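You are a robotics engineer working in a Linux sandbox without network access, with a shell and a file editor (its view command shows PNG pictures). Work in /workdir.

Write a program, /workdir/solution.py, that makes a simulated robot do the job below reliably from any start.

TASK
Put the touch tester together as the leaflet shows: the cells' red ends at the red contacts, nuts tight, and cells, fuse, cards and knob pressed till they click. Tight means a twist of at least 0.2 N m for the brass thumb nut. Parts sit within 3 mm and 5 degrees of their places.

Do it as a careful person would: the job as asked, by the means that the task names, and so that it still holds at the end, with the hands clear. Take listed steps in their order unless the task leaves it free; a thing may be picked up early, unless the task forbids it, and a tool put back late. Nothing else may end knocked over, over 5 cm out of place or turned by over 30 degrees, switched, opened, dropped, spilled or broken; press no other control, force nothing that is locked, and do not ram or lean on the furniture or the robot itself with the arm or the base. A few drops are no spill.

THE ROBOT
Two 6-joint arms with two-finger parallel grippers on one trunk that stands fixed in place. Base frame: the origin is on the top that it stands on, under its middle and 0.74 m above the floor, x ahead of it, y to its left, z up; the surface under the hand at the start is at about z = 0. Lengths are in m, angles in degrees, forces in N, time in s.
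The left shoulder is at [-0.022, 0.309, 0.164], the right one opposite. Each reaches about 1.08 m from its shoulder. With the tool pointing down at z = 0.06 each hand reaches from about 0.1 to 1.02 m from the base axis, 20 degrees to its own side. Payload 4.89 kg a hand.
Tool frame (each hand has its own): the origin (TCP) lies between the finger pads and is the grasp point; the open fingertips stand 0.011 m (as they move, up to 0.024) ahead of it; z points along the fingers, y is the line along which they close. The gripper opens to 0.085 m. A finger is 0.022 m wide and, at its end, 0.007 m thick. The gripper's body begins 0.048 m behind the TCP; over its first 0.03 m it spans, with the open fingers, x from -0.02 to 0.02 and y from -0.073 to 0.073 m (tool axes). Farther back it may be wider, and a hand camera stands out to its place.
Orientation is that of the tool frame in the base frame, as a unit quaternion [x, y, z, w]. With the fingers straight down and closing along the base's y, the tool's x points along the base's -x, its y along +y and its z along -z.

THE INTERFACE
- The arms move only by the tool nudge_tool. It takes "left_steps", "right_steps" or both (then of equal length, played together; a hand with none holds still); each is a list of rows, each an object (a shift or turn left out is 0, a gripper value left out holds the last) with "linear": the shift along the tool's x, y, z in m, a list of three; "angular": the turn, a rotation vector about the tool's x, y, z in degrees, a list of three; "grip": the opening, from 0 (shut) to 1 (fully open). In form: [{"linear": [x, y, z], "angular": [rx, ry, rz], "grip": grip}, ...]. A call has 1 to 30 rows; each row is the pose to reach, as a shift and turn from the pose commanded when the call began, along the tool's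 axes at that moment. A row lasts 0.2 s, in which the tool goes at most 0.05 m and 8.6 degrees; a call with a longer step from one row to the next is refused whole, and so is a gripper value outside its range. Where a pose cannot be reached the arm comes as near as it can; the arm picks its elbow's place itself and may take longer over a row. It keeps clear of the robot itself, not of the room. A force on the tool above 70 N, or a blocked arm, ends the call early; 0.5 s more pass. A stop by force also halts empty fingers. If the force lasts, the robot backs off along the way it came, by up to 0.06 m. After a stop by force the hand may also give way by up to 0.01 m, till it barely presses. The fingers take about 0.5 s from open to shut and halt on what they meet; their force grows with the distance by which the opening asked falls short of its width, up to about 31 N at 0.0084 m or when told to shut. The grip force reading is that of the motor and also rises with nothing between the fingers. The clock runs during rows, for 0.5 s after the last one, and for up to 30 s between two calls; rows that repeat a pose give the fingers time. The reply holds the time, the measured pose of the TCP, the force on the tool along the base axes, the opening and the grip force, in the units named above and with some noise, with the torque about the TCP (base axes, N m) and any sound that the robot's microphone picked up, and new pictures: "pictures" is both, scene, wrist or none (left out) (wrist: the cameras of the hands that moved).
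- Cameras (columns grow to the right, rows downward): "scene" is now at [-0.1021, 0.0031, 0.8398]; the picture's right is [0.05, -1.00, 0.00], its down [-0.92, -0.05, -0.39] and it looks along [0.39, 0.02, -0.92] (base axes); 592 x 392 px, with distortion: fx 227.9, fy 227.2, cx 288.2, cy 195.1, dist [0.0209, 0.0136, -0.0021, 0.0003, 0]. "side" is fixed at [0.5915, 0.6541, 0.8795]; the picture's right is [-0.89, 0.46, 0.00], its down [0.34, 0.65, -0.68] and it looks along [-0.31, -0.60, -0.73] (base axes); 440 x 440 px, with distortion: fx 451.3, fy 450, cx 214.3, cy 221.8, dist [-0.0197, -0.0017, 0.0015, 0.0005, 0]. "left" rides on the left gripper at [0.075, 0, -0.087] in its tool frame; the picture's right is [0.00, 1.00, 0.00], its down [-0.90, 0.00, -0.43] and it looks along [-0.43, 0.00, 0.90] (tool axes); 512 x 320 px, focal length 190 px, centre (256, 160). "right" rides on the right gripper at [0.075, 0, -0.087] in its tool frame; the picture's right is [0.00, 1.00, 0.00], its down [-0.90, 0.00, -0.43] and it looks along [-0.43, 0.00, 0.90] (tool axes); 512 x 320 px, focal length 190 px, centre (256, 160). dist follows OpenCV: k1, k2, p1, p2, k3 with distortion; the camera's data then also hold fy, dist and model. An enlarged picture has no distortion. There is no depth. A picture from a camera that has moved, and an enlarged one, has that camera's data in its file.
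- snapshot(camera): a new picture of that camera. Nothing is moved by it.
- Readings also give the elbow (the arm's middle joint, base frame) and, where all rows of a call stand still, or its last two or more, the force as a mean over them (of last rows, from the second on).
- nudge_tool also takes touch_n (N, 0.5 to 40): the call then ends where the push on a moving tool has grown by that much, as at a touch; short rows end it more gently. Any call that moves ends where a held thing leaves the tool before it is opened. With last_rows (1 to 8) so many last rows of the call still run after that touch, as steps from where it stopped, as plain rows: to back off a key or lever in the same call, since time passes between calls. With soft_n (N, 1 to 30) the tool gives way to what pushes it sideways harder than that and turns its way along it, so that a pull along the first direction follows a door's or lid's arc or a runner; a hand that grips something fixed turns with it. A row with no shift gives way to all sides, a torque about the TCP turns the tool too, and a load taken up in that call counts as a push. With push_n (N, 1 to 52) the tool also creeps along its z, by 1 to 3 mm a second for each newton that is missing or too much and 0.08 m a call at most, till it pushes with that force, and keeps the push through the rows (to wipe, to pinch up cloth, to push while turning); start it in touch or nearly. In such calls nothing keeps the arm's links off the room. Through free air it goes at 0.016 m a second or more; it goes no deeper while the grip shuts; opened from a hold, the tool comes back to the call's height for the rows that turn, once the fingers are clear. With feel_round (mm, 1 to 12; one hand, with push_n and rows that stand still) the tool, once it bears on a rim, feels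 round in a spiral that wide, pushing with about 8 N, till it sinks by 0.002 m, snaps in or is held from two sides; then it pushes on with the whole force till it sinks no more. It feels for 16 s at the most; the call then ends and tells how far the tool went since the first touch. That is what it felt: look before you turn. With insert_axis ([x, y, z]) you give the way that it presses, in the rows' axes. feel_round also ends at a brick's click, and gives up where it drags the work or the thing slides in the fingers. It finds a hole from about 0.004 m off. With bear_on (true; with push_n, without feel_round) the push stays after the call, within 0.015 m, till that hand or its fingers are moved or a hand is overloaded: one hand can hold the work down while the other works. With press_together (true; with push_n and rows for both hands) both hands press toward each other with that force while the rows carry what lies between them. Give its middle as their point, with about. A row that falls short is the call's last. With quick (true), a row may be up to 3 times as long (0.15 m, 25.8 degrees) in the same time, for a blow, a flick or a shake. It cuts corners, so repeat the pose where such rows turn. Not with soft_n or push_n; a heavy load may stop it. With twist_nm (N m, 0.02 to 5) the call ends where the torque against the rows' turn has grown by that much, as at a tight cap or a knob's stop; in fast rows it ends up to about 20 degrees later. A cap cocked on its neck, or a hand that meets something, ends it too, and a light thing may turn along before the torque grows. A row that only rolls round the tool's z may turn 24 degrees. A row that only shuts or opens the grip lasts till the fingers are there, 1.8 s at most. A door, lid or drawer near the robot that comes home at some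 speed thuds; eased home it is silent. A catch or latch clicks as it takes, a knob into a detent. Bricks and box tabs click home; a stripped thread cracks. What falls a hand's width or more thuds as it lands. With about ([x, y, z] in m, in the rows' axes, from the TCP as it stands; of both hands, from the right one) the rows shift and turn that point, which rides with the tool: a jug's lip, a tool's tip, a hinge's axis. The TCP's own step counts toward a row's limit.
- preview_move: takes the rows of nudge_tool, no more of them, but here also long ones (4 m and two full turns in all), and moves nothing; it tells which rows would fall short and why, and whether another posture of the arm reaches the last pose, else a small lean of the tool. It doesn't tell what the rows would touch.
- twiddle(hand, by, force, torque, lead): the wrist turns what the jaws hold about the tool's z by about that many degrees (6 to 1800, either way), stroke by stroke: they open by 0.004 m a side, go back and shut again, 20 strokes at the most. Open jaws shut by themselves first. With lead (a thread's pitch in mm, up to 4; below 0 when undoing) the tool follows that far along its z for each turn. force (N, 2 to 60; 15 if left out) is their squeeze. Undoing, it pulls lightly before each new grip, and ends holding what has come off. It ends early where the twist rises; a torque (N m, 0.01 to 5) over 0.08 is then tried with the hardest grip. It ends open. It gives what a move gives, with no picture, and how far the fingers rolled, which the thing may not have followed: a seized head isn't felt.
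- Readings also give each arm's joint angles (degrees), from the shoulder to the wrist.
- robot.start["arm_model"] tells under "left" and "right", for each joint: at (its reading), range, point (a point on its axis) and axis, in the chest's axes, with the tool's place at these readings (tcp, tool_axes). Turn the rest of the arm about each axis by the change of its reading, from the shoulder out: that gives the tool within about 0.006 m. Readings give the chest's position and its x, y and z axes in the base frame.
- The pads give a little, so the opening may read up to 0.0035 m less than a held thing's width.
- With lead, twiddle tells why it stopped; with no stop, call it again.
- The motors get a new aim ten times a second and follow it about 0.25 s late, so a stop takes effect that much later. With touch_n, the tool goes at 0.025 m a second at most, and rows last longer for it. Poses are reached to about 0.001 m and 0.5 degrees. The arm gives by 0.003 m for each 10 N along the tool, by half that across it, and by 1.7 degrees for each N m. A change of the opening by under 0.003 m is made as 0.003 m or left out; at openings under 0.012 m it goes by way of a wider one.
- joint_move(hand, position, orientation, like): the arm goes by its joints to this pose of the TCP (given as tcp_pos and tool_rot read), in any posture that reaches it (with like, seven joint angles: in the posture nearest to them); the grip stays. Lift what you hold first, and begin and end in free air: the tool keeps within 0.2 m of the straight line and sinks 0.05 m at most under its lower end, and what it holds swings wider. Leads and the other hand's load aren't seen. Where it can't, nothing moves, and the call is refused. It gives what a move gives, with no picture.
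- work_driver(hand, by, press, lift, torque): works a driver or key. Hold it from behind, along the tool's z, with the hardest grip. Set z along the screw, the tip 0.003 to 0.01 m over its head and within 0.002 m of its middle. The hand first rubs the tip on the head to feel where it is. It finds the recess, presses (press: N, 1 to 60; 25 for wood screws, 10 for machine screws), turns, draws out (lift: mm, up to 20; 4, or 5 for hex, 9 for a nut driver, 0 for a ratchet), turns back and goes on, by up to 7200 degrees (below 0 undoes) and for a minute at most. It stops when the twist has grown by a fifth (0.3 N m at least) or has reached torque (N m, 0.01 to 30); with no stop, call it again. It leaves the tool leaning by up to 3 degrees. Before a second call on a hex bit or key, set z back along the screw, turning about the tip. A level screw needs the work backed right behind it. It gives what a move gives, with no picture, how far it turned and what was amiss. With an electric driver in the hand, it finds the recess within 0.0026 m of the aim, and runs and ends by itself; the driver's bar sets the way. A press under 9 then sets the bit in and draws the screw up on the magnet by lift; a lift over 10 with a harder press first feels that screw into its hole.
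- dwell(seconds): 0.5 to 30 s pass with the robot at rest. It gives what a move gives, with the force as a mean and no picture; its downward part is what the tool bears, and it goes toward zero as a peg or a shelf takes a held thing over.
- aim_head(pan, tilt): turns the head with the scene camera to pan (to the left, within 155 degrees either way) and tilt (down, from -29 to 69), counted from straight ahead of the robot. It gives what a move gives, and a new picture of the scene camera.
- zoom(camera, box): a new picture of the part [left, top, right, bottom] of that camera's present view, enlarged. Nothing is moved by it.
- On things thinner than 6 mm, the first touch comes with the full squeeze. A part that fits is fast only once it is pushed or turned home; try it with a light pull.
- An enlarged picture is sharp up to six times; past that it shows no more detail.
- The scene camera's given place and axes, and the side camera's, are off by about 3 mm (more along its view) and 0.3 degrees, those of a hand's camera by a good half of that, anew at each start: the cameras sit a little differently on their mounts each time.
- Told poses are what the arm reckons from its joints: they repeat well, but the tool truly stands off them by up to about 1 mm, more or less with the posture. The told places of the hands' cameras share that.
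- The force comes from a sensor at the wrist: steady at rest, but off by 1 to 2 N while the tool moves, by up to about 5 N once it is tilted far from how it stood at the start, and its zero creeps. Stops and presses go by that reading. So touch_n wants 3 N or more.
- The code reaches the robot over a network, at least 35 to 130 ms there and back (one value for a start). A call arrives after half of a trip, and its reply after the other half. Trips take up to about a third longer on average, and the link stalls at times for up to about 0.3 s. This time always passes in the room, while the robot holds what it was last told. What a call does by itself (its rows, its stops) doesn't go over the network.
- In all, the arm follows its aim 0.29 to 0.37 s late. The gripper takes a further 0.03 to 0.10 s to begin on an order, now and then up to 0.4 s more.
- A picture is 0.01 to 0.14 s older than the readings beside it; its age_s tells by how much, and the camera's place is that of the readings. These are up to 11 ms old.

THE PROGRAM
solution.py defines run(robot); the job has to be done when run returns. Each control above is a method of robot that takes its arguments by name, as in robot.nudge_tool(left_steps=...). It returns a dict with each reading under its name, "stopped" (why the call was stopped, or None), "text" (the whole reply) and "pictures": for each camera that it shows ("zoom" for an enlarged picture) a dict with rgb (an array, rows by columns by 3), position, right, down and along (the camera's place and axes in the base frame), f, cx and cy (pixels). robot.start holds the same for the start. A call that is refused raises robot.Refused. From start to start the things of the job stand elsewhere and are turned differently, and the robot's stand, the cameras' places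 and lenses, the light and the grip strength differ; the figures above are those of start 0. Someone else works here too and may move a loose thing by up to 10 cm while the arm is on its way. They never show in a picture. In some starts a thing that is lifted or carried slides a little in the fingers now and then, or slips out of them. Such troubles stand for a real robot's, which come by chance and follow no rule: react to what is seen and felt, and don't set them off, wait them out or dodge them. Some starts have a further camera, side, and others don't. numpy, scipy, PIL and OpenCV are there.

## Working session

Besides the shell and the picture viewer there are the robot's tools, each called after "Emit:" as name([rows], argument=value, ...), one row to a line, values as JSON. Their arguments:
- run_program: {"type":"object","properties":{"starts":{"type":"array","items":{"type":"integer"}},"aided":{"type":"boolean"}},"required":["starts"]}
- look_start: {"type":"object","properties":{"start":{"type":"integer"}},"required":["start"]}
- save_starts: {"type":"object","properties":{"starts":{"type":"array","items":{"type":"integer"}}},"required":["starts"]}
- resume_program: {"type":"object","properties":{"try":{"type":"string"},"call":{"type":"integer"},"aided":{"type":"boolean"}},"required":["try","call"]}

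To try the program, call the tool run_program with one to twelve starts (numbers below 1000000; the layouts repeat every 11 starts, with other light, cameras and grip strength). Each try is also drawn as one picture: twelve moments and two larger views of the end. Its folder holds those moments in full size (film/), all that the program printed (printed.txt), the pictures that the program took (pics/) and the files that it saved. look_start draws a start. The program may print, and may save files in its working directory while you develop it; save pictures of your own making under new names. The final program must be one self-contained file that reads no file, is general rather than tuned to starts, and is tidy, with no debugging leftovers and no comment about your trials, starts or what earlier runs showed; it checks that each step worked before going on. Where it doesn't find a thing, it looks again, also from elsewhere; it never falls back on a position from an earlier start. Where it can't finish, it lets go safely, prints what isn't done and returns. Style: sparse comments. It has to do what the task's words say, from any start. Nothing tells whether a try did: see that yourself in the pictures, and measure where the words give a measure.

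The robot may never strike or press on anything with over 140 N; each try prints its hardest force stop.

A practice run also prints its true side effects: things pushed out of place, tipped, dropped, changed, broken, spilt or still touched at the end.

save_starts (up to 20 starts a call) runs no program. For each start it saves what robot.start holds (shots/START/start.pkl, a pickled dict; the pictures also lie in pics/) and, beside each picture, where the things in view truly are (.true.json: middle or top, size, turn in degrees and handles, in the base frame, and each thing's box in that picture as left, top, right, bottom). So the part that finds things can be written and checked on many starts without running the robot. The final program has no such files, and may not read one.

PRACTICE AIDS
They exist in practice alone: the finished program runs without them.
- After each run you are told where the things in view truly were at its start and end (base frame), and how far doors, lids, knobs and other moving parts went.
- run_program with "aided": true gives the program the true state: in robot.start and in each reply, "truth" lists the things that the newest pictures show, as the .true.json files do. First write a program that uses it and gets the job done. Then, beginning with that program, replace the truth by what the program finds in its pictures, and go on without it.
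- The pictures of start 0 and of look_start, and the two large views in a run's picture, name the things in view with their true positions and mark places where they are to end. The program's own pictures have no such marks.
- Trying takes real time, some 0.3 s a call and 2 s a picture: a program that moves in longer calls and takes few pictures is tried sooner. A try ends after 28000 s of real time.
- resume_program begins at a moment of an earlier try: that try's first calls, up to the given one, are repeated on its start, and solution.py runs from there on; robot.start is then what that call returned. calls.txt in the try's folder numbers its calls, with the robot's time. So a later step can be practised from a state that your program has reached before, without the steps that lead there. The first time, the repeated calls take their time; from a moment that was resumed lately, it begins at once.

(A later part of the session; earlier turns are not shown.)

```bash
cd /workdir; cat src/c_arms.py src/e_job.py
```

```text
# ---------------------------------------------------------------- kinematics and clearance

UPPER, FORE, WRIST, TOOL, OFFSET = 0.425, 0.392, 0.1, 0.242, 0.134
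LOWEST = np.array([-165, -90, 12, -60, 22, -168])
HIGHEST = np.array([165, 105, 157.5, 265, 158, 168])
CAMERA = at(75, 0, -87.8, np.array([[0, -0.9027, -0.4303], [1, 0, 0], [0, -0.4303, 0.9027]]))
COLLAR = 0.1
STAND = np.array([[0, 0, 0, 0, 0, 0.06, 0.048], [0.035, 0, 0.095, -0.08, 0, 0.095, 0.028],
                  [0, 0, 0.1, -0.15, 0, 0.8, 0.022]])


def ball_gaps(centres, radii, capsules):
    """Least gap between spheres (n, k, 3) and capsules (n or 1, m, 7), for each n."""
    a, run = capsules[:, None, :, :3], capsules[:, None, :, 3:6] - capsules[:, None, :, :3]
    to = centres[:, :, None] - a
    t = np.clip((to * run).sum(-1) / np.maximum((run * run).sum(-1), 1e-9), 0, 1)
    return (np.linalg.norm(to - t[..., None] * run, axis=-1) - radii[:, None] - capsules[:, None, :, 6]).min((1, 2))


class Chain:
    """One arm with its elbow up; the left one is the mirror image of the right."""

    def __init__(self, base):
        self.flip = np.array([1.0, -np.sign(base[1]), 1.0])
        self.base = np.asarray(base, float)

    def links(self, q):
        """Capsules (n, 8, 7) from the foot to the flange, and tool poses (n, 4, 4)."""
        pan, lift, elbow, wrist, bend, roll = np.radians(np.atleast_2d(q)).T[:, :, None]
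        out = np.cos(pan) * EX + np.sin(pan) * EY
        side = np.cos(pan) * EY - np.sin(pan) * EX

        def along(a):
            return np.cos(a) * EZ + np.sin(a) * out

        hub = self.base * self.flip + 0 * out
        shoulder = hub + 0.138 * side
        joint = shoulder + UPPER * along(lift)
        first = joint - 0.131 * side + FORE * along(lift + elbow)
        second = first + 0.127 * side
        reach = along(lift + elbow - wrist + np.pi / 2)
        third = second + WRIST * reach
        z = np.cos(bend) * side + np.sin(bend) * along(lift + elbow - wrist + np.pi)
        x = -np.cos(roll) * reach - np.sin(roll) * np.cross(z, reach)
        T = np.tile(np.eye(4), (len(z), 1, 1))
        T[:, :3, :3] = np.stack([x, np.cross(z, x), z], -1) * self.flip[:, None] * self.flip
        T[:, :3, 3] = (third + TOOL * z) * self.flip
        bones = [(hub - 0.164 * EZ, hub - 0.13 * EZ, 0.075), (hub - 0.1 * EZ, hub + 0.02 * EZ, 0.06),
                 (shoulder - 0.1 * side, shoulder + 0.02 * side, 0.06), (shoulder, joint, 0.052),
                 (joint - 0.13 * side, joint + 0.01 * side, 0.057), (joint - 0.131 * side, first, 0.04),
                 (first - 0.02 * side, second, 0.042), (second - 0.01 * reach, third + 0.01 * reach, 0.042),
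                 (third - 0.02 * z, third + 0.09 * z, 0.042)]
        capsules = [np.column_stack([a * self.flip, b * self.flip, np.full(len(z), r)]) for a, b, r in bones]
        return np.stack(capsules, 1), T

    def solve(self, poses):
        """Joint angles (n, 6) for tool poses; NaN where there are none within the limits."""
        poses = np.asarray(poses).reshape(-1, 4, 4)
        x, z = poses[:, :3, 0] * self.flip, poses[:, :3, 2] * self.flip
        centre = (poses[:, :3, 3] - self.base) * self.flip - TOOL * z
        with np.errstate(invalid="ignore", divide="ignore"):
            pan = np.arctan2(centre[:, 1], centre[:, 0]) - np.arcsin(OFFSET / np.hypot(centre[:, 0], centre[:, 1]))
            out = np.cos(pan)[:, None] * EX + np.sin(pan)[:, None] * EY
            bend = np.arccos(np.clip((z * np.cross(EZ, out)).sum(1), -1, 1))
            pitch = np.arctan2((z * out).sum(1), z[:, 2]) - np.pi / 2
            reach = np.cos(pitch)[:, None] * EZ + np.sin(pitch)[:, None] * out
            rest = centre - WRIST * reach
            u, v = (rest * out).sum(1), rest[:, 2]
            elbow = np.arccos((u * u + v * v - UPPER ** 2 - FORE ** 2) / (2 * UPPER * FORE))
            lift = np.arctan2(u, v) - np.arctan2(FORE * np.sin(elbow), UPPER + FORE * np.cos(elbow))
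            roll = np.arctan2((x * np.cross(reach, z)).sum(1), -(x * reach).sum(1))
            q = np.degrees(np.column_stack([pan, lift, elbow, lift + elbow - pitch + np.pi / 2, bend, roll]))
            q[:, 3] = (q[:, 3] + 76) % 360 - 76
        return q


def within_limits(q):
    return np.all((q >= LOWEST) & (q <= HIGHEST), axis=-1)


def arm_balls(capsules):
    """Spheres along the links beyond the shoulder."""
    counts = {3: 5, 4: 3, 5: 7, 6: 3, 7: 3, 8: 3}
    spots = [(k, t) for k, n in counts.items() for t in np.linspace(0, 1, n)]
    index, t = np.array([k for k, _ in spots]), np.array([t for _, t in spots])[None, :, None]
    return capsules[:, index, :3] * (1 - t) + capsules[:, index, 3:6] * t, capsules[0, index, 6]


def between(A, B, count):
    """Poses on the straight way from A to B, both included."""
    t = np.linspace(0, 1, count + 1)[:, None]
    poses = np.tile(np.eye(4), (count + 1, 1, 1))
    poses[:, :3, 3] = A[:3, 3] + (B[:3, 3] - A[:3, 3]) * t
    poses[:, :3, :3] = A[:3, :3] @ Rotation.from_rotvec(rotvec(A[:3, :3].T @ B[:3, :3]) * t, degrees=True).as_matrix()
    return poses


def straight(A, B, step=0.01, turn=3.0):
    distance, degrees = gap(A, B)
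    return between(A, B, max(1, math.ceil(max(distance / step, degrees / turn))))


def paced(poses, step, turn):
    """Thins out a dense path into rows."""
    rows, last = [], poses[0]
    for here, ahead in zip(poses[1:], poses[2:]):
        distance, degrees = gap(last, ahead)
        if distance > step or degrees > turn:
            rows.append(here)
            last = here
    return rows + [poses[-1]]


class Setback(Exception):
    """A move or a look did not work out; the step may be tried again."""


class Impasse(Exception):
    """The job cannot be finished."""


class Arm:
    """One arm with its gripper and camera."""

    def __init__(self, robot, name, room):
        self.robot, self.name, self.room = robot, name, room
        start = robot.start
        self.chain = Chain(np.add(start["arm_model"][name]["point"][0], start["chest position"]))
        room.feet.append(self.chain.base)
        self.other = None
        self.load = self.grasp = None
        self.mat = None
        self.sounds = ""
        self.correction = np.eye(4)
        self.note(start)
        self.aim = self.T.copy()
        self.home = pose(np.array([0.4, -0.52, 0.35]) * self.chain.flip, DOWN)
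        self.at_home = self.body(self.chain.solve(self.home), 85)
        self.mount = inv(self.T) @ View(start["pictures"][name]).told

    def note(self, reply):
        name = self.name
        self.T = pose(reply[name + "_tcp_pos"], Rotation.from_quat(reply[name + "_tool_rot"]).as_matrix())
        self.width = reply[name + "_gripper_width"] / MM
        self.force = np.array(reply.get(name + "_mean force", reply[name + "_ft_force"]))

    def call(self, tool, **arguments):
        reply = getattr(self.robot, tool)(**arguments)
        for arm in (self, self.other):
            arm.note(reply)
        self.sounds += " ".join(line for line in reply["text"].split("\n") if line.startswith("heard"))
        return reply

    def rows(self, poses, width=None):
        grip = {} if width is None else {"grip": float(np.clip(width / 85.0, 0, 1))}
        rows, last = [], np.zeros(3)
        for step in (inv(self.aim) @ T for T in poses):
            turn = rotvec(step[:3, :3])
            last = min(turn, turn - 360 * unit(turn + 1e-12), key=lambda v: np.linalg.norm(v - last))
            rows.append(dict(linear=step[:3, 3].tolist(), angular=last.tolist(), **grip))
        return rows

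    def play(self, poses, width=None, **options):
        """Runs through the poses; returns why it stopped early, if it did."""
        for k in range(0, len(poses), 30):
            part = poses[k:k + 30]
            reply = self.call("nudge_tool", **{self.name + "_steps": self.rows(part, width)}, **options)
            self.aim = part[-1].copy()
            distance, degrees = gap(self.aim, self.T)
            if reply["stopped"] or options.get("push_n") or distance > 0.015 or degrees > 3:
                self.aim = self.T.copy() if degrees > 1.5 else pose(self.T[:3, 3], self.aim[:3, :3])
                return reply["stopped"] or "fell short"
        return None

    def line(self, goal, step=0.02, hold=0, **options):
        return self.play(list(straight(self.aim, goal, step, 6.0)[1:]) + [goal] * hold, **options)

    def fingers(self, width):
        return self.play([self.aim] * 4, width)

    def roll_to(self, goal):
        """Moves by the joints to a pose close by that differs mainly by the roll of the wrist."""
        start, end = self.chain.solve([self.aim, goal])
        self.play([*self.chain.links(np.linspace(start, end, 2 + int(abs(end - start)[5] / 7))[1:])[1], goal])

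    def pause(self, seconds=0.5):
        self.call("dwell", seconds=seconds)

    def sink(self, goal, heights):
        """Comes down over a pose in stages and learns how far the arm stands off its aim; returns what to aim at."""
        aim = goal
        for height in heights:
            self.line(shifted(aim, EZ * height), 0.008, hold=1)
            here = shifted(self.T, EZ * (goal[2, 3] - self.T[2, 3]))
            aim = blend([aim] + [goal @ inv(here) @ aim] * 3)
        return aim

    # ---- clearance and routes

    def balls(self, poses, width, load=None):
        centres, radii = gripper_balls(width)
        if load is not None:
            thing, held = load
            centres = np.vstack([centres, apply(held, thing.kind.hull)])
            radii = np.concatenate([radii, np.zeros(len(thing.kind.hull))])
        return placed(poses, centres), radii

    def body(self, q=None, width=None):
        """Capsules that stand for the whole arm."""
        capsules, T = self.chain.links(self.chain.solve(self.T) if q is None else q)
        centres, radii = self.balls(T, width or self.width, self.load)
        return np.vstack([capsules[0], np.column_stack([centres[0], centres[0], radii])])

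    def own_gaps(self, q, width, load=None, partner=None, meeting=False):
        """Gaps to the robot's own body, beyond what its controller insists on."""
        capsules, T = self.chain.links(q)
        hand, limb = self.balls(T, width, load), arm_balls(capsules)
        partner = self.other.body() if partner is None else partner
        return np.min([ball_gaps(*hand, capsules[:, :4]) - 0.016, ball_gaps(*hand, STAND[None]) - 0.004,
                       ball_gaps(*hand, capsules[:, 5:6]) - 0.01,
                       ball_gaps(limb[0][:, -6:], limb[1][-6:], capsules[:, :4]) - 0.02,
                       ball_gaps(*limb, STAND[None]) - 0.012, ball_gaps(*limb, partner[None]) - 0.025,
                       ball_gaps(*limb, partner[None, 2:4]) - 0.034, ball_gaps(*hand, partner[None, 2:4]) - 0.038,
                       ball_gaps(*hand, partner[None, :9]) - 0.025,
                       ball_gaps(*hand, partner[None, 9:]) - (-1.0 if meeting else 0.008)], axis=0)

    def room_gaps(self, q, width, load=None, skip=(), pads=True):
        capsules, T = self.chain.links(q)
        hand, limb = self.balls(T, width, load), arm_balls(capsules)
        first = 0 if pads else 14
        centres = np.concatenate([hand[0][:, first:], limb[0][:, 4:]], axis=1)
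        radii = np.concatenate([hand[1][first:], limb[1][4:] + 0.008])
        return (self.room.distance(centres.reshape(-1, 3), skip).reshape(len(T), -1) - radii).min(1)

    def free(self, poses, margin=0.012, load=None, width=None):
        """Which tool poses can be held with room to spare."""
        q = self.chain.solve(poses)
        good = within_limits(q)
        width = self.width if width is None else width
        if good.any():
            good[good] = (self.own_gaps(q[good], width, load) > 0) & (self.room_gaps(q[good], width, load) > margin)
        return good

    def ways(self, start, goal):
        """Dense joint paths from one pose to another, the plainest first."""
        def by_line(A, B):
            return self.chain.solve(straight(A, B))

        def by_joints(A, B):
            a, b = self.chain.solve([A, B])
            span = np.abs(b - a) / (0.9, 0.9, 0.9, 1.5, 1.5, 2.5)
            return np.linspace(a, b, 2 + int(np.nan_to_num(span).max()))

        def outward(T, z):
            away = unit((T[:3, 3] - self.chain.base) * (1, 1, 0))
            near = max(0.0, 0.3 - (T[:3, 3] - self.chain.base) @ away)
            rise = max(0.0, z - T[2, 3])
            return shifted(T, EZ * rise + away * min(near, rise))

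        for z in (0.0, 0.12, 0.17, 0.24, 0.34):
            A, B = outward(start, z), outward(goal, z)
            for method in (by_line, by_joints):
                yield np.vstack([by_line(start, A), method(A, B), by_line(B, goal)])
        rolls = self.chain.solve([start, goal])[:, 5]
        chance = np.random.default_rng(0)
        for k in range(120):
            A, B = outward(start, chance.uniform(0, 0.3)), outward(goal, chance.uniform(0, 0.3))
            q = np.nan_to_num(self.chain.solve([A, B])).mean(0) + chance.normal(0, (12, 12, 12, 15, 15, 0))
            q[5] = chance.uniform(rolls.min(), rolls.max())
            via = self.chain.links(np.clip(q, LOWEST, HIGHEST))[1][0]
            yield np.vstack([by_line(start, A), by_joints(A, via), by_joints(via, B), by_line(B, goal)])

    def route(self, goal):
        """Clear paths to a pose: first those with ample room, then the widest of the tight ones."""
        tight = []
        for q in self.ways(self.aim, goal):
            beyond = np.maximum(LOWEST - q, q - HIGHEST)
            if not np.all(beyond < np.maximum(beyond[0], 0) + 1.5) or np.abs(np.diff(q, axis=0)).max() > 12:
                continue
            T = self.chain.links(q)[1]
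            from_ends = np.linalg.norm(T[:, :3, 3] - T[[0, -1], None, :3, 3], axis=2)
            abroad = np.linalg.norm(T[:, :2, 3] - T[[0, -1], None, :2, 3], axis=2).min(0) > 0.05
            centres, radii = self.balls(T[abroad], self.width, self.load)
            height = (centres[..., 2] - radii).min(initial=1.0)
            if height < 0.055:
                continue

            def clear(gaps, margin, widening):
                return np.all(gaps >= np.minimum(margin, (gaps[[0, -1], None] - 1.5 * MM + widening * from_ends).min(0)))

            room, own = self.room_gaps(q, self.width, self.load), self.own_gaps(q, self.width, self.load)
            T[0], T[-1] = self.aim, goal
            if height > 0.07 and clear(room, 0.018, 0.1) and clear(own, 0.003, 0.1):
                yield T
            elif clear(room, 0.006, 0) and clear(own, -0.008, 0):
                tight.append((-np.minimum(room, 0.018).mean() - np.minimum(own, 0).min(), T))
        yield from (T for _, T in sorted(tight, key=lambda t: t[0]))

    def allowed(self, path, further=()):
        """Asks the controller whether it can follow a path and then go on through some poses."""
        scale = 1.0
        while len(rows := paced(path, 0.05 * scale, 12 * scale) + list(further)) > 30:
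            scale *= 1.3
        try:
            return "every row is in reach" in self.robot.preview_move(**{self.name + "_steps": self.rows(rows)})["text"]
        except self.robot.Refused:
            return False

    def go(self, goal, further=()):
        """Travels through free air; returns False, without moving, if there is no way."""
        for path in itertools.islice(self.route(goal), 3):
            if self.allowed(path, further):
                rows = paced(path, 0.03 if self.load else 0.045, 8.0)
                stopped = self.play(rows + [goal])
                if stopped:
                    raise Setback(f"the {self.name} arm was stopped on its way: {stopped}")
                self.trim()
                return True
        return False

    def trim(self):
        """Keeps the tracked aim from drifting away from the readings."""
        distance, degrees = gap(self.aim, self.T)
        if distance > 1.5 * MM or degrees > 0.9:
            goal, self.aim = self.aim, self.T.copy()
            self.line(goal, hold=1)

    # ---- camera

    def picture(self, *boxes):
        """An enlarged picture of one part of the camera's view, or of four that make up the whole."""
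        shots = [self.robot.zoom(camera=self.name, box=[float(b) for b in box])["pictures"]["zoom"] for box in boxes]
        tiles = [np.asarray(shot["rgb"]) for shot in shots]
        rgb = np.vstack([np.hstack(tiles[:2]), np.hstack(tiles[2:])]) if len(tiles) == 4 else tiles[0]
        view = View({**shots[0], "rgb": rgb}, self.correction)
        view.tool = view.told @ inv(self.mount)
        view.screens = [(gripper_shape(self.width), view.tool), *self.room.backdrop()]
        view.bars = np.vstack([STAND, self.body()[:7], self.other.body()[:9]])
        if self.mat is not None:
            paint(view, self.mat)
        return view

    def overview(self):
        return self.picture(*[(x, y, x + 256, y + 160) for y in (0, 160) for x in (0, 256)])

    def look(self, points, spare=1.3, most=6.0):
        """An enlarged picture of the part of the view that holds the points."""
        local = apply(inv(self.T @ self.mount @ self.correction), np.atleast_2d(points))
        pixels = np.clip(local[:, :2] / np.maximum(local[:, 2:], 0.01) * 190.4 + (256, 160), 0, (512, 320))
        low, high = pixels.min(0), pixels.max(0)
        share = ((high - low) / (512, 320)).max() * spare
        if share > 0.75:
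            return self.overview()
        half = np.array([256, 160]) * max(share, 1 / most)
        middle = np.clip((low + high) / 2, half, (512, 320) - half)
        return self.picture([*(middle - half), *(middle + half)])

    def viewpoints(self, point, distance, taken):
        """Tool poses with a clear sight of a point, apart from the eyes `taken`; the handiest first."""
        away = heading(point - self.chain.base)
        leans = [(0, 0), (15, 0), (30, 0), (45, 0), (25, 50), (25, -50), (20, 180)]
        poses, costs = [], []
        for (lean, swing), yaw, side in itertools.product(leans, range(0, 360, 30), (-0.3, 0, 0.3)):
            R = frame(rot(EZ * (away + swing)) @ rot(EY * lean) @ -EZ, rot(EZ * yaw) @ EX)
            poses.append(pose(point - R @ (CAMERA[:3, 3] + distance * unit((-0.27, side, 1))), R))
            costs.append(lean + (0 if taken or side else 10))
        poses = np.array(poses)
        eyes = (poses @ CAMERA)[:, :3, 3]
        q = self.chain.solve(poses)
        travel = np.abs(q - self.chain.solve(self.T)) @ (0.3, 0.2, 0.2, 0.2, 0.2, 0.15)
        costs = costs + travel + [2 * max(0.0, angle(eye - point, EZ) - 25) for eye in eyes]
        good = self.free(poses, 0.02) & [all(angle(eye - point, old - point) > 28 for old in taken) for eye in eyes]
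        for k in np.argsort(np.where(good, costs, 1e9))[:good.sum()]:
            bars = np.vstack([STAND, self.chain.links(q[k])[0][0, :6], self.other.body()])
            above = point + np.linspace(0.06, distance, 8)[:, None] * unit(eyes[k] - point)
            if sight_gaps(eyes[k], point[None], bars)[0] > 0.012 and self.room.distance(above).min() > 0.008:
                yield poses[k]

    def calibrate(self):
        """Finds how the camera really sits on its mount, from the look of the fingers."""
        sights = []
        for width in (85, 50, 14):
            self.fingers(width)
            self.pause()
            for side in ((-1, 1) if width > 20 else (0,)):
                spot = np.array([4, side * (self.width / 2 + 3), tip(self.width) - 14]) * MM
                view = self.look(apply(self.T, spot), most=3.6)
                view.screens = []
                sights.append((view, finger_shape(self.width), inv(self.T) @ view.told))
        self.mount = blend([mount for _, _, mount in sights])
        for view, _, _ in sights:
            view.T = self.mount
        shapes = [shape for _, shape, _ in sights]
        views, T, score = [view for view, _, _ in sights], np.eye(4), 0.0
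        for step, width in ((2.2, 12), (0.7, 5)):
            offsets = np.array([p for p in grid(*[(0, -step, step)] * 3) if not (p[0] and p[1])]) * (1, 1, 2) * MM
            fits = [fit(views, shapes, shifted(T, self.mount[:3, :3] @ offset), (4, 4, 4, 0.2, 0.2, 0.2), width)
                    for offset in offsets]
            T, score = max(fits + [(T, score)], key=lambda f: f[1])
        self.correction = inv(self.mount) @ inv(T) @ self.mount
        return score


# ---------------------------------------------------------------- keeping track of the parts

NUMBERS = {"cell": 2, "nut": 2}
SURVEY = ((65, 0.37), (28, 0.37), (-12, 0.35), (-52, 0.32))
SEARCH = ((92, 0.33), (72, 0.45), (46, 0.33), (8, 0.3), (-32, 0.3), (-75, 0.28))


class Bench:
    """Both arms and what they have seen."""

    def __init__(self, robot):
        self.room = Room()
        self.arms = [Arm(robot, name, self.room) for name in ("left", "right")]
        self.arms[0].other, self.arms[1].other = self.arms[::-1]
        self.refuted, self.last_seen, self.tried = [], {}, collections.Counter()

    def park(self, arm):
        return gap(arm.aim, arm.home)[0] < 0.01 or arm.go(arm.home)

    def use(self, arm):
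        """Gets the other arm out of the way."""
        self.park(arm.other)
        return arm

    def prepare(self):
        for arm in self.arms:
            arm.line(shifted(arm.aim, EZ * max(0.01, 0.36 - arm.aim[2, 3])), 0.04)
        for arm in sorted(self.arms, key=lambda a: abs(a.T[1, 3])):
            self.park(arm)
        for arm in self.arms:
            arm.calibrate()
            arm.fingers(85)

    def sweep(self, arm, stops, height=0.33):
        """Overviews from stops (bearing, radius) round the arm's foot."""
        views = []
        for bearing, radius in stops:
            out, side = (rot(EZ * (bearing + a)) @ EX * arm.chain.flip for a in (0, 90 if bearing < 0 else -90))
            spot = pose(arm.chain.base * (1, 1, 0) + out * radius + EZ * height, frame(-EZ, side))
            if self.use(arm).free(spot[None], 0.02)[0] and arm.go(spot):
                views.append(arm.overview())
        if arm.mat is None and views:
            arm.mat = mat_colour(views)
            for view in views:
                paint(view, arm.mat)
        return views

    def survey(self):
        left, right = self.arms
        views = self.sweep(left, SURVEY[::-1]) + self.sweep(right, SURVEY[:3])
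        self.room.chart(views)
        self.room.outline()
        views += self.sweep(right, SURVEY[3:])
        self.room.chart(views[-1:])
        for view in views:
            view.screens += self.room.backdrop()
            blank(view)
        for kind in KINDS.values():
            for _, T in self.room.credible(locate(views, kind, self.room.things, self.room.open, 5))[:NUMBERS.get(kind.name, 1)]:
                self.room.add(Thing(kind, at_rest(kind, T, self.room.things)))

    def behold(self, arm, points, *subjects):
        """A picture of some points, with all but its subjects that may hide them as screens."""
        view = arm.look(points, 1.1)
        view.screens += [(t.kind.shape, t.T) for t in self.room.things
                         if t not in subjects and math.dist(t.middle, points.mean(0)) < t.kind.reach + 0.15]
        if arm.load:
            view.screens.append((arm.load[0].kind.shape, view.tool @ arm.load[1]))
        return view

    def study(self, arm, thing, bounds):
        view = self.behold(arm, bounds, thing)
        expect(view, self.others(thing))
        return view

    def close_views(self, arm, point, distance, shoot):
        """Two pictures of a place from different sides, as far as the arm gets there."""
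        views = []
        self.use(arm)
        for _ in range(2):
            if any(arm.go(spot) for spot in itertools.islice(arm.viewpoints(point, distance, [v.eye for v in views]), 5)):
                views.append(shoot())
        return views

    def inspect(self, thing, arm):
        """Finds a thing's pose from close by; False if it is not seen where it was."""
        kind, others, bounds = thing.kind, self.others(thing), thing.bounds(0.026 if thing.doubts < 0 else 0.014)
        views = self.close_views(arm, thing.middle, 0.15 + 0.8 * kind.reach, lambda: self.study(arm, thing, bounds))
        if not views:
            return False

        def near(point):
            return math.dist(point[:2], thing.middle[:2]) < kind.reach + 0.025

        floor = max(0.0, apply(thing.T, kind.hull)[:, 2].min() - 0.007)
        found = [sighting(views, kind, thing.T, others), *locate(views, kind, others, near, 2, floor)]
        if thing.doubts or max(mark for mark, _ in found) < 0.3:
            found += locate(views, kind, others, near, 2, floor, tumbled=True)
        mark, T = max(found, key=lambda s: s[0])
        if mark < 0.22 or not shows(views, kind, T):
            return False
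        thing.T = at_rest(kind, T, others)
        self.room.add(thing, views)
        return True

    def others(self, thing):
        return [t for t in self.room.things if t is not thing]

    def nearer(self, point):
        """The arms with empty hands, the one nearer to a point first."""
        return sorted((arm for arm in self.arms if not arm.load), key=lambda arm: math.dist(arm.chain.base, point))

    def searches(self, near):
        """Sets of pictures that look ever farther for a thing last seen near a point."""
        for arm in self.nearer(near)[:1] if near is not None else ():
            yield self.close_views(arm, near * (1, 1, 0), 0.28, arm.overview)
        for stops, height in ((SURVEY, 0.33), (SEARCH, 0.27)):
            yield [view for arm in self.arms if not arm.load for view in self.sweep(arm, stops, height)]

    def search(self, kind, near, known, hunches=()):
        """Looks for a thing that is missing, also at the poses `hunches`, and returns its rough pose."""
        def letdowns(point):
            return sum(name == kind.name and math.dist(p[:2], point[:2]) < 0.015 for name, p in self.refuted)

        def possible(point):
            return self.room.open(point) and letdowns(point) < 3

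        best, found = 0.07, None
        for views in self.searches(near):
            self.room.chart(views)
            for view in views:
                view.screens += [(t.kind.shape, t.T) for t in known]
            sightings = [sight for floor, tumbled in ((0, False), (0.025, False), (0.012, True))
                         for sight in locate(views, kind, known, possible, 4, floor, tumbled)]
            for mark, T in self.room.credible(sightings + [sighting(views, kind, T, known) for T in hunches if views]):
                mark *= 0.55 ** letdowns(apply(T, kind.shape.middle))
                if mark > best:
                    best, found = mark, T
            if best > 0.3:
                break
        if found is None:
            raise Impasse(f"the {kind.name} cannot be found")
        return at_rest(kind, found, known)

    def lose(self, thing):
        self.room.remove(thing)
        self.last_seen[thing.kind.name] = thing.middle

    def find(self, name, hunches=()):
        """A loose thing of a kind with its exact pose; one that has gone astray comes first."""
        kind = KINDS[name]
        for _ in range(5):
            loose = [t for t in self.room.things if t.kind is kind and t.seat is None]
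            if name in self.last_seen or not loose:
                thing = Thing(kind, self.search(kind, self.last_seen.pop(name, None), self.room.things, hunches))
                thing.doubts = -2
                self.room.add(thing)
            else:
                thing = min(loose, key=lambda t: t.doubts)
            if thing.misses < 2 and any(self.inspect(thing, arm) for arm in self.nearer(thing.middle)):
                return thing
            self.refuted.append((name, thing.middle))
            self.lose(thing)
        raise Setback(f"the {name} cannot be made out")
```

```bash
cd /workdir; cat exp/off.py exp/trace.py exp/full.py; sed -n '/^class Thing/,$p' src/d_sight.py | head -260
```

```text
import pickle,glob,sys,json,os,time
import numpy as np, cv2
src=''.join(open(f).read() for f in sorted(glob.glob('/workdir/src/[a-z]_*.py')))
exec(compile(src,'src','exec'))
def loadsurvey(d):
    log,truth=pickle.load(open(d+'/survey.pkl','rb'))
    views=[]
    for e in log:
        t=e['told']
        v=View(dict(rgb=e['rgb'],f=e['f'],cx=e['c'][0],cy=e['c'][1],position=t[:3,3],right=t[:3,0],down=t[:3,1],along=t[:3,2]))
        v.T=e['T']; v.tool=e['tool']; v.hand=e['hand']; v.poses=e['poses']; v.width=e['width']
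        v.screens=[(gripper_shape(v.width),v.tool)]
        views.append(v)
    if len(views)>12:
        out=[]
        for k in range(0,len(views),4):
            a,b,c,d=views[k:k+4]
            rgb=np.vstack([np.hstack([a.rgb,b.rgb]),np.hstack([c.rgb,d.rgb])[80:]]); t=a.told
            v=View(dict(rgb=rgb,f=a.f,cx=a.centre[0],cy=a.centre[1],position=t[:3,3],right=t[:3,0],down=t[:3,1],along=t[:3,2]))
            for n in 'T tool hand poses width screens'.split(): setattr(v,n,getattr(a,n))
            out.append(v)
        views=out
    return views
def truth(s):
    sys.path.insert(0,'/workdir')
    from truths import things
    out=[]
    for k in (s%11,s%11+11):
        if k<20:
            for t in things(k):
                if not any(t['name']==o['name'] and np.allclose(t['centre'],o['centre'],atol=0.01) for o in out): out.append(t)
    return out
RUNS=sorted(d for d in glob.glob('/workdir/runs/0[01]*_start*') if os.path.exists(d+'/survey.pkl') and '008' not in d)
def startof(d): return int(d.split('start')[-1])
CH={'left':Chain([0.06,0.42,0.164]),'right':Chain([0.06,-0.42,0.164])}
def prep(views):
    mats={h:mat_colour([v for v in views if v.hand==h] or views) for h in CH}
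    for v in views:
        caps={h:CH[h].links(CH[h].solve(v.poses[h]))[0][0] for h in CH}
        v.bars=np.vstack([STAND]+[c[:7] if h==v.hand else c for h,c in caps.items()])
        paint(v,mats[v.hand])
    return views
TN={'cover':'tester cover','chassis':'touch tester chassis','board':'main board','cell':'cell','nut':'brass thumb nut','knob':'round knob','fuse':'fuse'}
def truthof(tr,name): return [t for t in tr if t['name']==TN.get(name,name.replace(' card',' model card'))]
PAL={GREY:(70,70,70),MAT:(0,110,110),RED:(255,0,0),ORANGE:(255,130,0),YELLOW:(255,255,0),GREEN:(0,255,0),BLUE:(0,0,255),PURPLE:(200,0,255),WHITE:(255,255,255)}
def labimg(v):
    im=np.zeros_like(v.rgb)
    for k,c in PAL.items(): im[v.labels==k]=c
    return im
def undump(e):
    t=e['told']
    v=View(dict(rgb=e['rgb'],f=e['f'],cx=e['c'][0],cy=e['c'][1],position=t[:3,3],right=t[:3,0],down=t[:3,1],along=t[:3,2]))
    v.T=e['T']; v.tool=e['tool']; v.bars=e['bars']; v.labels=e['labels']
    v.screens=[(Shape(hiding=[c*1000 for c in cs]),T) for cs,T in e['screens']]
    return v
def overlay(v,items,gain=1.3):
    im=np.clip(v.rgb*gain,0,255).astype(np.uint8).copy()
    for shape,T in items:
        _,_,p,_=edge_samples(v,shape,T,3.0)
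        for x,y in v.project(apply(T,p)): im[min(int(y),im.shape[0]-1),min(int(x),im.shape[1]-1)]=(255,0,255)
    return im
def show(ims,cols=3,scale=1.0,out='v/m.png'):
    from PIL import Image
    sys.path.insert(0,'/workdir')
    from mont import mont
    mont([Image.fromarray(i) for i in ims],out,cols,scale)
class FakeArm(Arm):
    def __init__(self,name,room):
        self.name,self.room,self.chain=name,room,CH[name]; self.load=None; self.width=85; room.feet.append(self.chain.base)
        self.T=pose(np.array([0.4,-0.52,0.35])*self.chain.flip,DOWN); self.aim=self.T.copy(); self.home=self.T.copy(); self.at_home=self.body()
def fakeworld(d):
    D=pickle.load(open(d+'/look.pkl','rb')); room=Room()
    room.mat,room.wall,room.cartons,room.leaflet=D['room']; room.bare=room.measure(room.mat)
    room.things=[Thing(KINDS[n],T) for n,T0,T,_ in D['close']]
    arms=[FakeArm(n,room) for n in ('left','right')]; arms[0].other,arms[1].other=arms[::-1]
    return room,arms
LOOKS=sorted(glob.glob('/workdir/runs/01[12]_start*'),key=lambda d:startof(d)%11)
def stateworld(path):
    st=pickle.load(open('/workdir/runs/'+path,'rb')); room=Room()
    room.mat,room.wall,room.cartons,room.leaflet=st['room']; room.chart([])
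    for n,T,seat in st['things']:
        t=Thing(KINDS[n],T); t.seat=seat; room.add(t)
    arms=[FakeArm(n,room) for n in ('left','right')]; arms[0].other,arms[1].other=arms[::-1]
    for a,d in zip(arms,st['arms']): vars(a).update(d); a.T=a.aim.copy()
    return room,arms
def why(arm,goal,n=8):
    for q in itertools.islice(arm.ways(arm.aim,goal),n):
        if not within_limits(q,1.5).all(): bad=~within_limits(q,1.5); print('limits',np.flatnonzero(bad)[[0,-1]],len(q),q[bad][0].round()); continue
        if np.abs(np.diff(q,axis=0)).max()>12: print('jump'); continue
        r,o=arm.room_gaps(q,arm.width,arm.load),arm.own_gaps(q,arm.width,arm.load)
        print('room',(r[[0,r.argmin(),-1]]*1000).round(),r.argmin(),'own',(o[[0,o.argmin(),-1]]*1000).round(),o.argmin(),len(q))
def zooms(run):
    run='/workdir/runs/'+run
    calls=[l.split() for l in open(run+'/calls.txt')]
    z=[int(c[0]) for c in calls if c[-1]=='zoom']
    p=sorted(glob.glob(run+'/pics/*zoom.png'),key=lambda f:int(f.split('/')[-1].split('_')[0]))
    return dict(zip(z,p))
def shot(f):
    j=json.load(open(f[:-3]+'json')); j['rgb']=cv2.imread(f)[:,:,::-1].copy(); return j
class Replay:
    def __init__(s,run,calls): z=zooms(run); s.shots=[shot(z[c]) for c in calls]
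    def zoom(s,**k): return {'pictures':{'zoom':s.shots.pop(0)}}
def replayed(arm,run,calls,width):
    arm.robot=Replay(run,calls); arm.width=width; arm.T=arm.aim=View(arm.robot.shots[0]).told@inv(arm.mount)
    return arm.picture(*[(0,0,1,1)]*len(calls))
def unpack(x,z):
    if isinstance(x,list): return [unpack(y,z) for y in x]
    if isinstance(x,dict):
        if 'view' in x:
            shots=[shot(z[c]) for c in x['view']]; t=[s['rgb'] for s in shots]
            v=View({**shots[0],'rgb':np.vstack([np.hstack(t[:2]),np.hstack(t[2:])]) if len(t)==4 else t[0]})
            v.T,v.tool,v.bars,v.width,v.arm=x['T'],x['tool'],x['bars'],x['width'],x['arm']; scr=[tuple(s) for s in unpack(x['screens'],z)]
            v.screens=[s for s in scr if s[0] in (CARTONS,LEAFLET_SCREEN)]+scr[:1]; paint(v,x['mat']); v.screens=scr
            return v
        if 'shape' in x: t=x['shape']; return None if t is None else eval(t) if isinstance(t,str) else eval(t[0])(t[1])
        if 'kind' in x: return KINDS[x['kind']]
        if 'thing' in x: t=Thing(KINDS[x['thing']],x['T']); t.seat=x['seat']; return t
        return {k:unpack(y,z) for k,y in x.items()}
    return x
def events(run): return pickle.load(open('/workdir/runs/'+run+'/events.pkl','rb'))
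def args(run,e): return unpack(e['a'],zooms(run))
def ps(T): return '%s %s' % ((T[:3, 3] * 1000).round(1), rotvec(T[:3, :3]).round(1))

def rel(arm, goal): return '%s F %s' % (((arm.T[:3, 3] - goal[:3, 3]) * 1000).round(1), np.round(arm.force, 1))
def wrap(cls, name, after):
    f = getattr(cls, name)
    def g(self, *a, **k):
        pre = self.face().T.copy() if name == 'register' else None
        r = f(self, *a, **k); s = after(self, r, *a, **({'pre': pre} if pre is not None else {}))
        if s: print(s)
        return r
    setattr(cls, name, g)
def err(b, t):
    c = [np.array(x[0]) for x in tr(b, t.kind.name)]
    return min(((t.middle * 1000 - x).round(1) for x in c), key=np.linalg.norm) if c else '?'
def _sink(self, r, goal, h): self.goal = goal
wrap(Arm, 'sink', _sink)
wrap(Job, 'inspect', lambda b, r, t, arm, *a: f' [{b.spy.n}] inspect {t.kind.name} {arm.name} {r} {ps(t.T)} err {err(b, t)}')
wrap(Job, 'search', lambda b, r, kind, *a: f' [{b.spy.n}] search {kind.name} {(apply(r, kind.shape.middle) * 1000).round()} up {r[2, :3].round(2)} true {tr(b, kind.name)}')
def _gauge(b, r, arm):
    t = arm.load[0]; t.T = arm.T @ arm.load[1]; c = apply(arm.load[1], arm.grasp.centre) - apply(inv(arm.grasp.T), arm.grasp.centre)
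    return f' [{b.spy.n}] gauge {r:.2f} slide {(c * 1000).round(1)} {rotvec((arm.load[1] @ arm.grasp.T)[:3, :3]).round(1)} err {err(b, t)}'
wrap(Job, 'gauge', _gauge)
wrap(Job, 'take', lambda b, r, arm, t, grip, way: f' [{b.spy.n}] took {arm.name} w{grip.width}/{arm.width:.1f} lean {lean(way.T):.0f} c{way.cost:.0f}')
wrap(Job, 'lay_down', lambda b, r, arm, w: f' [{b.spy.n}] laid down at {(arm.T[:2, 3] * 1000).round()}')
wrap(Job, 'pass_on', lambda b, r, arm, g: f' [{b.spy.n}] passed w{arm.other.width:.1f}')
wrap(Job, 'register', lambda b, r, v, pre: gap(pre, b.face().T)[0] > 0.0009 and f' [{b.spy.n}] unit moved {ps(inv(pre) @ b.face().T)}')
wrap(Job, 'insert', lambda b, r, arm, place: f' [{b.spy.n}] insert {r} touch {arm.touch} end {rel(arm, arm.goal)} {arm.sounds}')
wrap(Job, 'press', lambda b, r, t: f' [{b.spy.n}] pressed {b.worker.name} h {r * 1000:.1f} clicked {t.caught}')
wrap(Job, 'observe', lambda b, r, t, v: f' [{b.spy.n}] observe {r is not None and ps(r)}')
def state(robot, path):
    b = load_state(Job, robot, path); b.chassis = [t for t in b.room.things if t.kind.name == 'chassis'][0]
    for t in b.room.things:
        if t.seat is not None: t.seat = min((s for n, s in STEPS if n == t.kind.name), key=lambda s: np.abs(s - t.seat).sum())
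    return b
def steps(b, ks):
    for k in ks:
        print('##', k, STEPS[k][0]); b.install(*STEPS[k]); save_state(b, 's%d' % (k + 1))

_line = Arm.line
def line(self, goal, *a, **k):
    r = _line(self, goal, *a, **k)
    if k.get('touch_n') and hasattr(self, 'goal'): self.touch = rel(self, self.goal)
    return r
Arm.line = line
wrap(Job, 'aim_at', lambda b, r, arm, way, seat: r is not seat and f' [{b.spy.n}] pin at {ps(inv(seat) @ r)}')
_rec = Job.recover
def recover(b):
    _rec(b); print('   (touch', [getattr(a, 'touch', '') for a in b.arms], 'w', [round(a.width, 1) for a in b.arms], ')')
Job.recover = recover
wrap(Job, 'slide', lambda b, r, arm, t, grip, end: f' [{b.spy.n}] slid {arm.name} to {ps(t.T)} wanted {ps(end)} F {arm.force.round(1)}')
_best = Planner.best
def best(self):
    t0 = time.process_time(); p = _best(self)
    print('  plan', p and ('slide' if p.slide is not None else 'stage' if p.staging else 'pass' if p.meeting else 'direct', p.arm.name, 'w%.1f' % p.grip.width, 'g%.0f t%.0f' % (p.grip.cost, p.take.cost)), '%.0fs' % (time.process_time() - t0), 'at', ps(inv(Job.me.chassis.T) @ self.thing.T))
    return p
Planner.best = best

_run = run; _init = Job.__init__; _install = Job.install
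def __init__(self, robot): _init(self, robot); self.spy = robot; Job.me = self
Job.__init__ = __init__
def install(self, name, seat):
    k = len(STEPS) - len(self.pending); print('##', k, name); _install(self, name, seat); save_state(self, 's%d' % (k + 1))
Job.install = install
class OverBudget(Exception): pass
_find = Job.find
def find(self, *a):
    if time.time() - self.t0 > globals().get('BUDGET', 4000): raise OverBudget()
    return _find(self, *a)
Job.find = find
def run(robot):
    Job.t0 = time.time()
    import io, contextlib, traceback
    spy = Spy(robot); spy.echo = True; t0 = time.time()
    class Log:
        f = open('log.txt', 'w'); short = []
        def write(s, x):
            s.f.write(x); s.f.flush()
            if x.startswith(('Trying', 'Stopped', 'In leaving')): s.short.append(x[:110])
        def flush(s): pass
    with contextlib.redirect_stdout(Log()):
        try: _run(spy)
        except Exception: print('Stopped CRASH ' + traceback.format_exc()[-90:]); print(traceback.format_exc())
    pickle.dump(EVENTS, open('events.pkl', 'wb'))
    print('left', len(Job.me.pending), 'setbacks', len(Log.short), 'real', round(time.time() - t0), [x[:60] for x in Log.short if x.startswith('Stopped')])
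class Thing:
    """A part at a pose. `doubts` counts the vain tries to grip it, and is below zero if it has gone astray.
    `misses` counts those that met nothing; `bumps` are the fingers' ends where they met something beside it.
    It is `caught` once it has clicked or taken its thread, and `balky` if it has to come out of its seat again."""

    def __init__(self, kind, T):
        self.kind, self.T = kind, T
        self.seat, self.caught, self.balky = None, False, False
        self.doubts, self.misses, self.bumps = 0, 0, []

    def bounds(self, spare):
        return self.middle + np.vstack([np.eye(3), -np.eye(3)]) * (0.75 * self.kind.reach + spare)

    @property
    def middle(self):
        return apply(self.T, self.kind.shape.middle)

    def distance(self, points):
        gaps = np.linalg.norm(points - self.middle, axis=1) - self.kind.reach
        near = gaps < 0.08
        if near.any():
            gaps[near] = np.maximum(gaps[near], self.kind.shape.distance(apply(inv(self.T), points[near])))
        return gaps


class Room:
    """The bench as far as it is known: walls, cartons, leaflet, parts, and the low rests that are not mat."""
    CELL, CORNER, COUNT = 0.003, np.array([-0.15, -0.9]), (300, 600)
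    RESTS, TABLE = "rests", "table"

    def __init__(self):
        self.things, self.feet = [], []
        self.wall, self.cartons, self.leaflet = -0.69, 0.47, None
        self.mat, self.footprints = np.zeros(self.COUNT, bool), {}
        self.bare = np.zeros(self.COUNT, np.float32)
        self.spots = np.pad(np.stack(np.indices(self.COUNT), -1) * self.CELL + self.CORNER, ((0, 0), (0, 0), (0, 1)))

    def read(self, chart, points):
        cells = np.rint((np.asarray(points)[..., :2] - self.CORNER) / self.CELL).astype(int)
        return chart[tuple(np.moveaxis(np.clip(cells, 0, np.array(self.COUNT) - 1), -1, 0))]

    def distance(self, points, skip=()):
        x, y, z = points.T
        gaps = [y - self.wall, self.cartons + 0.2 - x, np.maximum(self.cartons - 0.008 - x, z - 0.108)]
        gaps += [np.maximum(np.hypot(x - a, y - b) - COLLAR, np.abs(z - 0.057) - 0.022) for a, b, _ in self.feet]
        if self.TABLE not in skip:
            gaps.append(z)
        if self.leaflet is None:
            gaps.append(np.maximum(0.38 - x, z - 0.27))
        else:
            gaps.append(LEAFLET.distance(apply(inv(self.leaflet), points)) - 0.002)
        if self.RESTS not in skip:
            gaps.append(self.from_rests(points))
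        low, high = points.min(0) - 0.05, points.max(0) + 0.05
        near = [t for t in self.things if np.all(np.abs(t.middle - np.clip(t.middle, low, high)) < t.kind.reach)]
        return np.min(gaps + [thing.distance(points) for thing in near if thing not in skip], axis=0)

    def from_rests(self, points):
        return np.maximum(self.read(self.bare, points), points[:, 2] - 0.017)

    def chart(self, views):
        """Notes where the pictures show the mat."""
        for view in views:
            steep = view.eye[2] > 0.5 * np.linalg.norm(self.spots - view.eye, axis=-1)
            seen = np.zeros(self.COUNT, np.uint8)
            seen[steep] = labels_at(view, self.spots[steep]) == MAT
            self.mat |= cv2.morphologyEx(seen, cv2.MORPH_OPEN, np.ones((2, 2))) > 0
        self.bare = self.measure(np.any([self.mat, *self.footprints.values()], axis=0))

    def under(self, thing, spare):
        corners = (apply(thing.T, thing.kind.shape.points)[:, :2] - self.CORNER) / self.CELL
        under = np.zeros(self.COUNT, np.uint8)
        cv2.fillConvexPoly(under, cv2.convexHull(np.rint(corners[:, ::-1]).astype(np.int32)), 1)
        return cv2.dilate(under, np.ones((2 * spare + 1,) * 2)) > 0

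    def add(self, thing, views=()):
        """Takes note of a thing; what hides the mat under it is no rest to beware of."""
        if thing not in self.things:
            self.things.append(thing)
        self.footprints[thing] = self.under(thing, 1 if views else 2)
        self.chart(views)

    def remove(self, thing, lifted=False):
        self.things.remove(thing)
        footprint = self.footprints.pop(thing, False)
        if lifted and apply(thing.T, thing.kind.hull)[:, 2].min() < 1 * MM and np.abs(thing.T[2, :3]).max() > 0.9999:
            self.mat |= footprint
        self.chart([])

    def measure(self, free):
        """Signed distances from what is not free, specks aside."""
        solid = cv2.morphologyEx((~free).astype(np.uint8), cv2.MORPH_OPEN, np.ones((5, 5)))
        inside, outside = (cv2.distanceTransform(a, cv2.DIST_L2, 5) for a in (solid, 1 - solid))
        return (outside - inside) * self.CELL

    def vacant(self, thing):
        """A chart of how much room there is to lay a thing down."""
        free = self.mat & ~np.any([self.under(other, 2) for other in self.things if other is not thing], axis=0)
        return self.measure(free)

    def outline(self):
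        """Finds the side wall, the leaflet and the row of cartons from the edges of the mat."""
        xs, ys = self.spots[:, 0, 0], self.spots[0, :, 1]
        share = self.mat[(xs > 0.15) & (xs < 0.45)].mean(0)
        self.wall = min(-0.69, ys[np.argmax(share > 0.45)] - 0.21)
        along = np.linspace(-200, 200, 11)
        inner = np.vstack([grid(along, (-90, -70, -30), [0]), grid((-204, 204), (-85, -70, -55), [0])]) * MM
        outer = np.vstack([grid(along, [-103], [0]), grid((-217, 217), (-95, -85, -75), [0])]) * MM
        middles = grid(np.arange(0.45, 0.68, 0.005), np.arange(-0.35, 0.35, 0.005), [0])
        best = 0.0
        for yaw in np.arange(-120, -60, 1.5):
            hidden, shown = (self.read(self.mat, middles[:, None] + apply(flat((0, 0, 0), yaw), points)).mean(1)
                             for points in (inner, outer))
            marks = shown * (1 - hidden)
            if marks.max() > max(best, 0.55):
                best, self.leaflet = marks.max(), flat(middles[marks >= marks.max() - 0.01].mean(0), yaw)
        if self.leaflet is not None:
            beside = (np.abs(ys - self.leaflet[1, 3]) > 0.25) & (share > 0.45)
            share = self.mat[:, beside].mean(1)
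            self.cartons = xs[np.argmax((xs > 0.44) & (share < 0.72))] - 0.003

    def backdrop(self):
        """Screens for the printed things at the back, whose pictures must not be taken for parts."""
        if self.leaflet is None:
            return []
        return [(CARTONS, pose(EX * self.cartons)), (LEAFLET_SCREEN, self.leaflet)]

    def from_backdrop(self, point):
        leaflet = 1.0 if self.leaflet is None else LEAFLET.distance(apply(inv(self.leaflet), [point * (1, 1, 0)]))[0]
        return min(self.cartons - point[0], leaflet - 0.01)

    def open(self, point):
        """Whether a loose part could lie at a point."""
        return point[0] > -0.06 and self.from_backdrop(point) > 0 and self.read(self.bare, point) > -0.11

    def credible(self, sightings):
        """The sightings that are good enough, the best first, with less trust in those right by the backdrop."""
        marked = [(mark * (1 if self.from_backdrop(T[:3, 3]) > 0.025 else 0.5), T) for mark, T in sightings if mark > 0.15]
        return sorted(marked, key=lambda m: -m[0])
```

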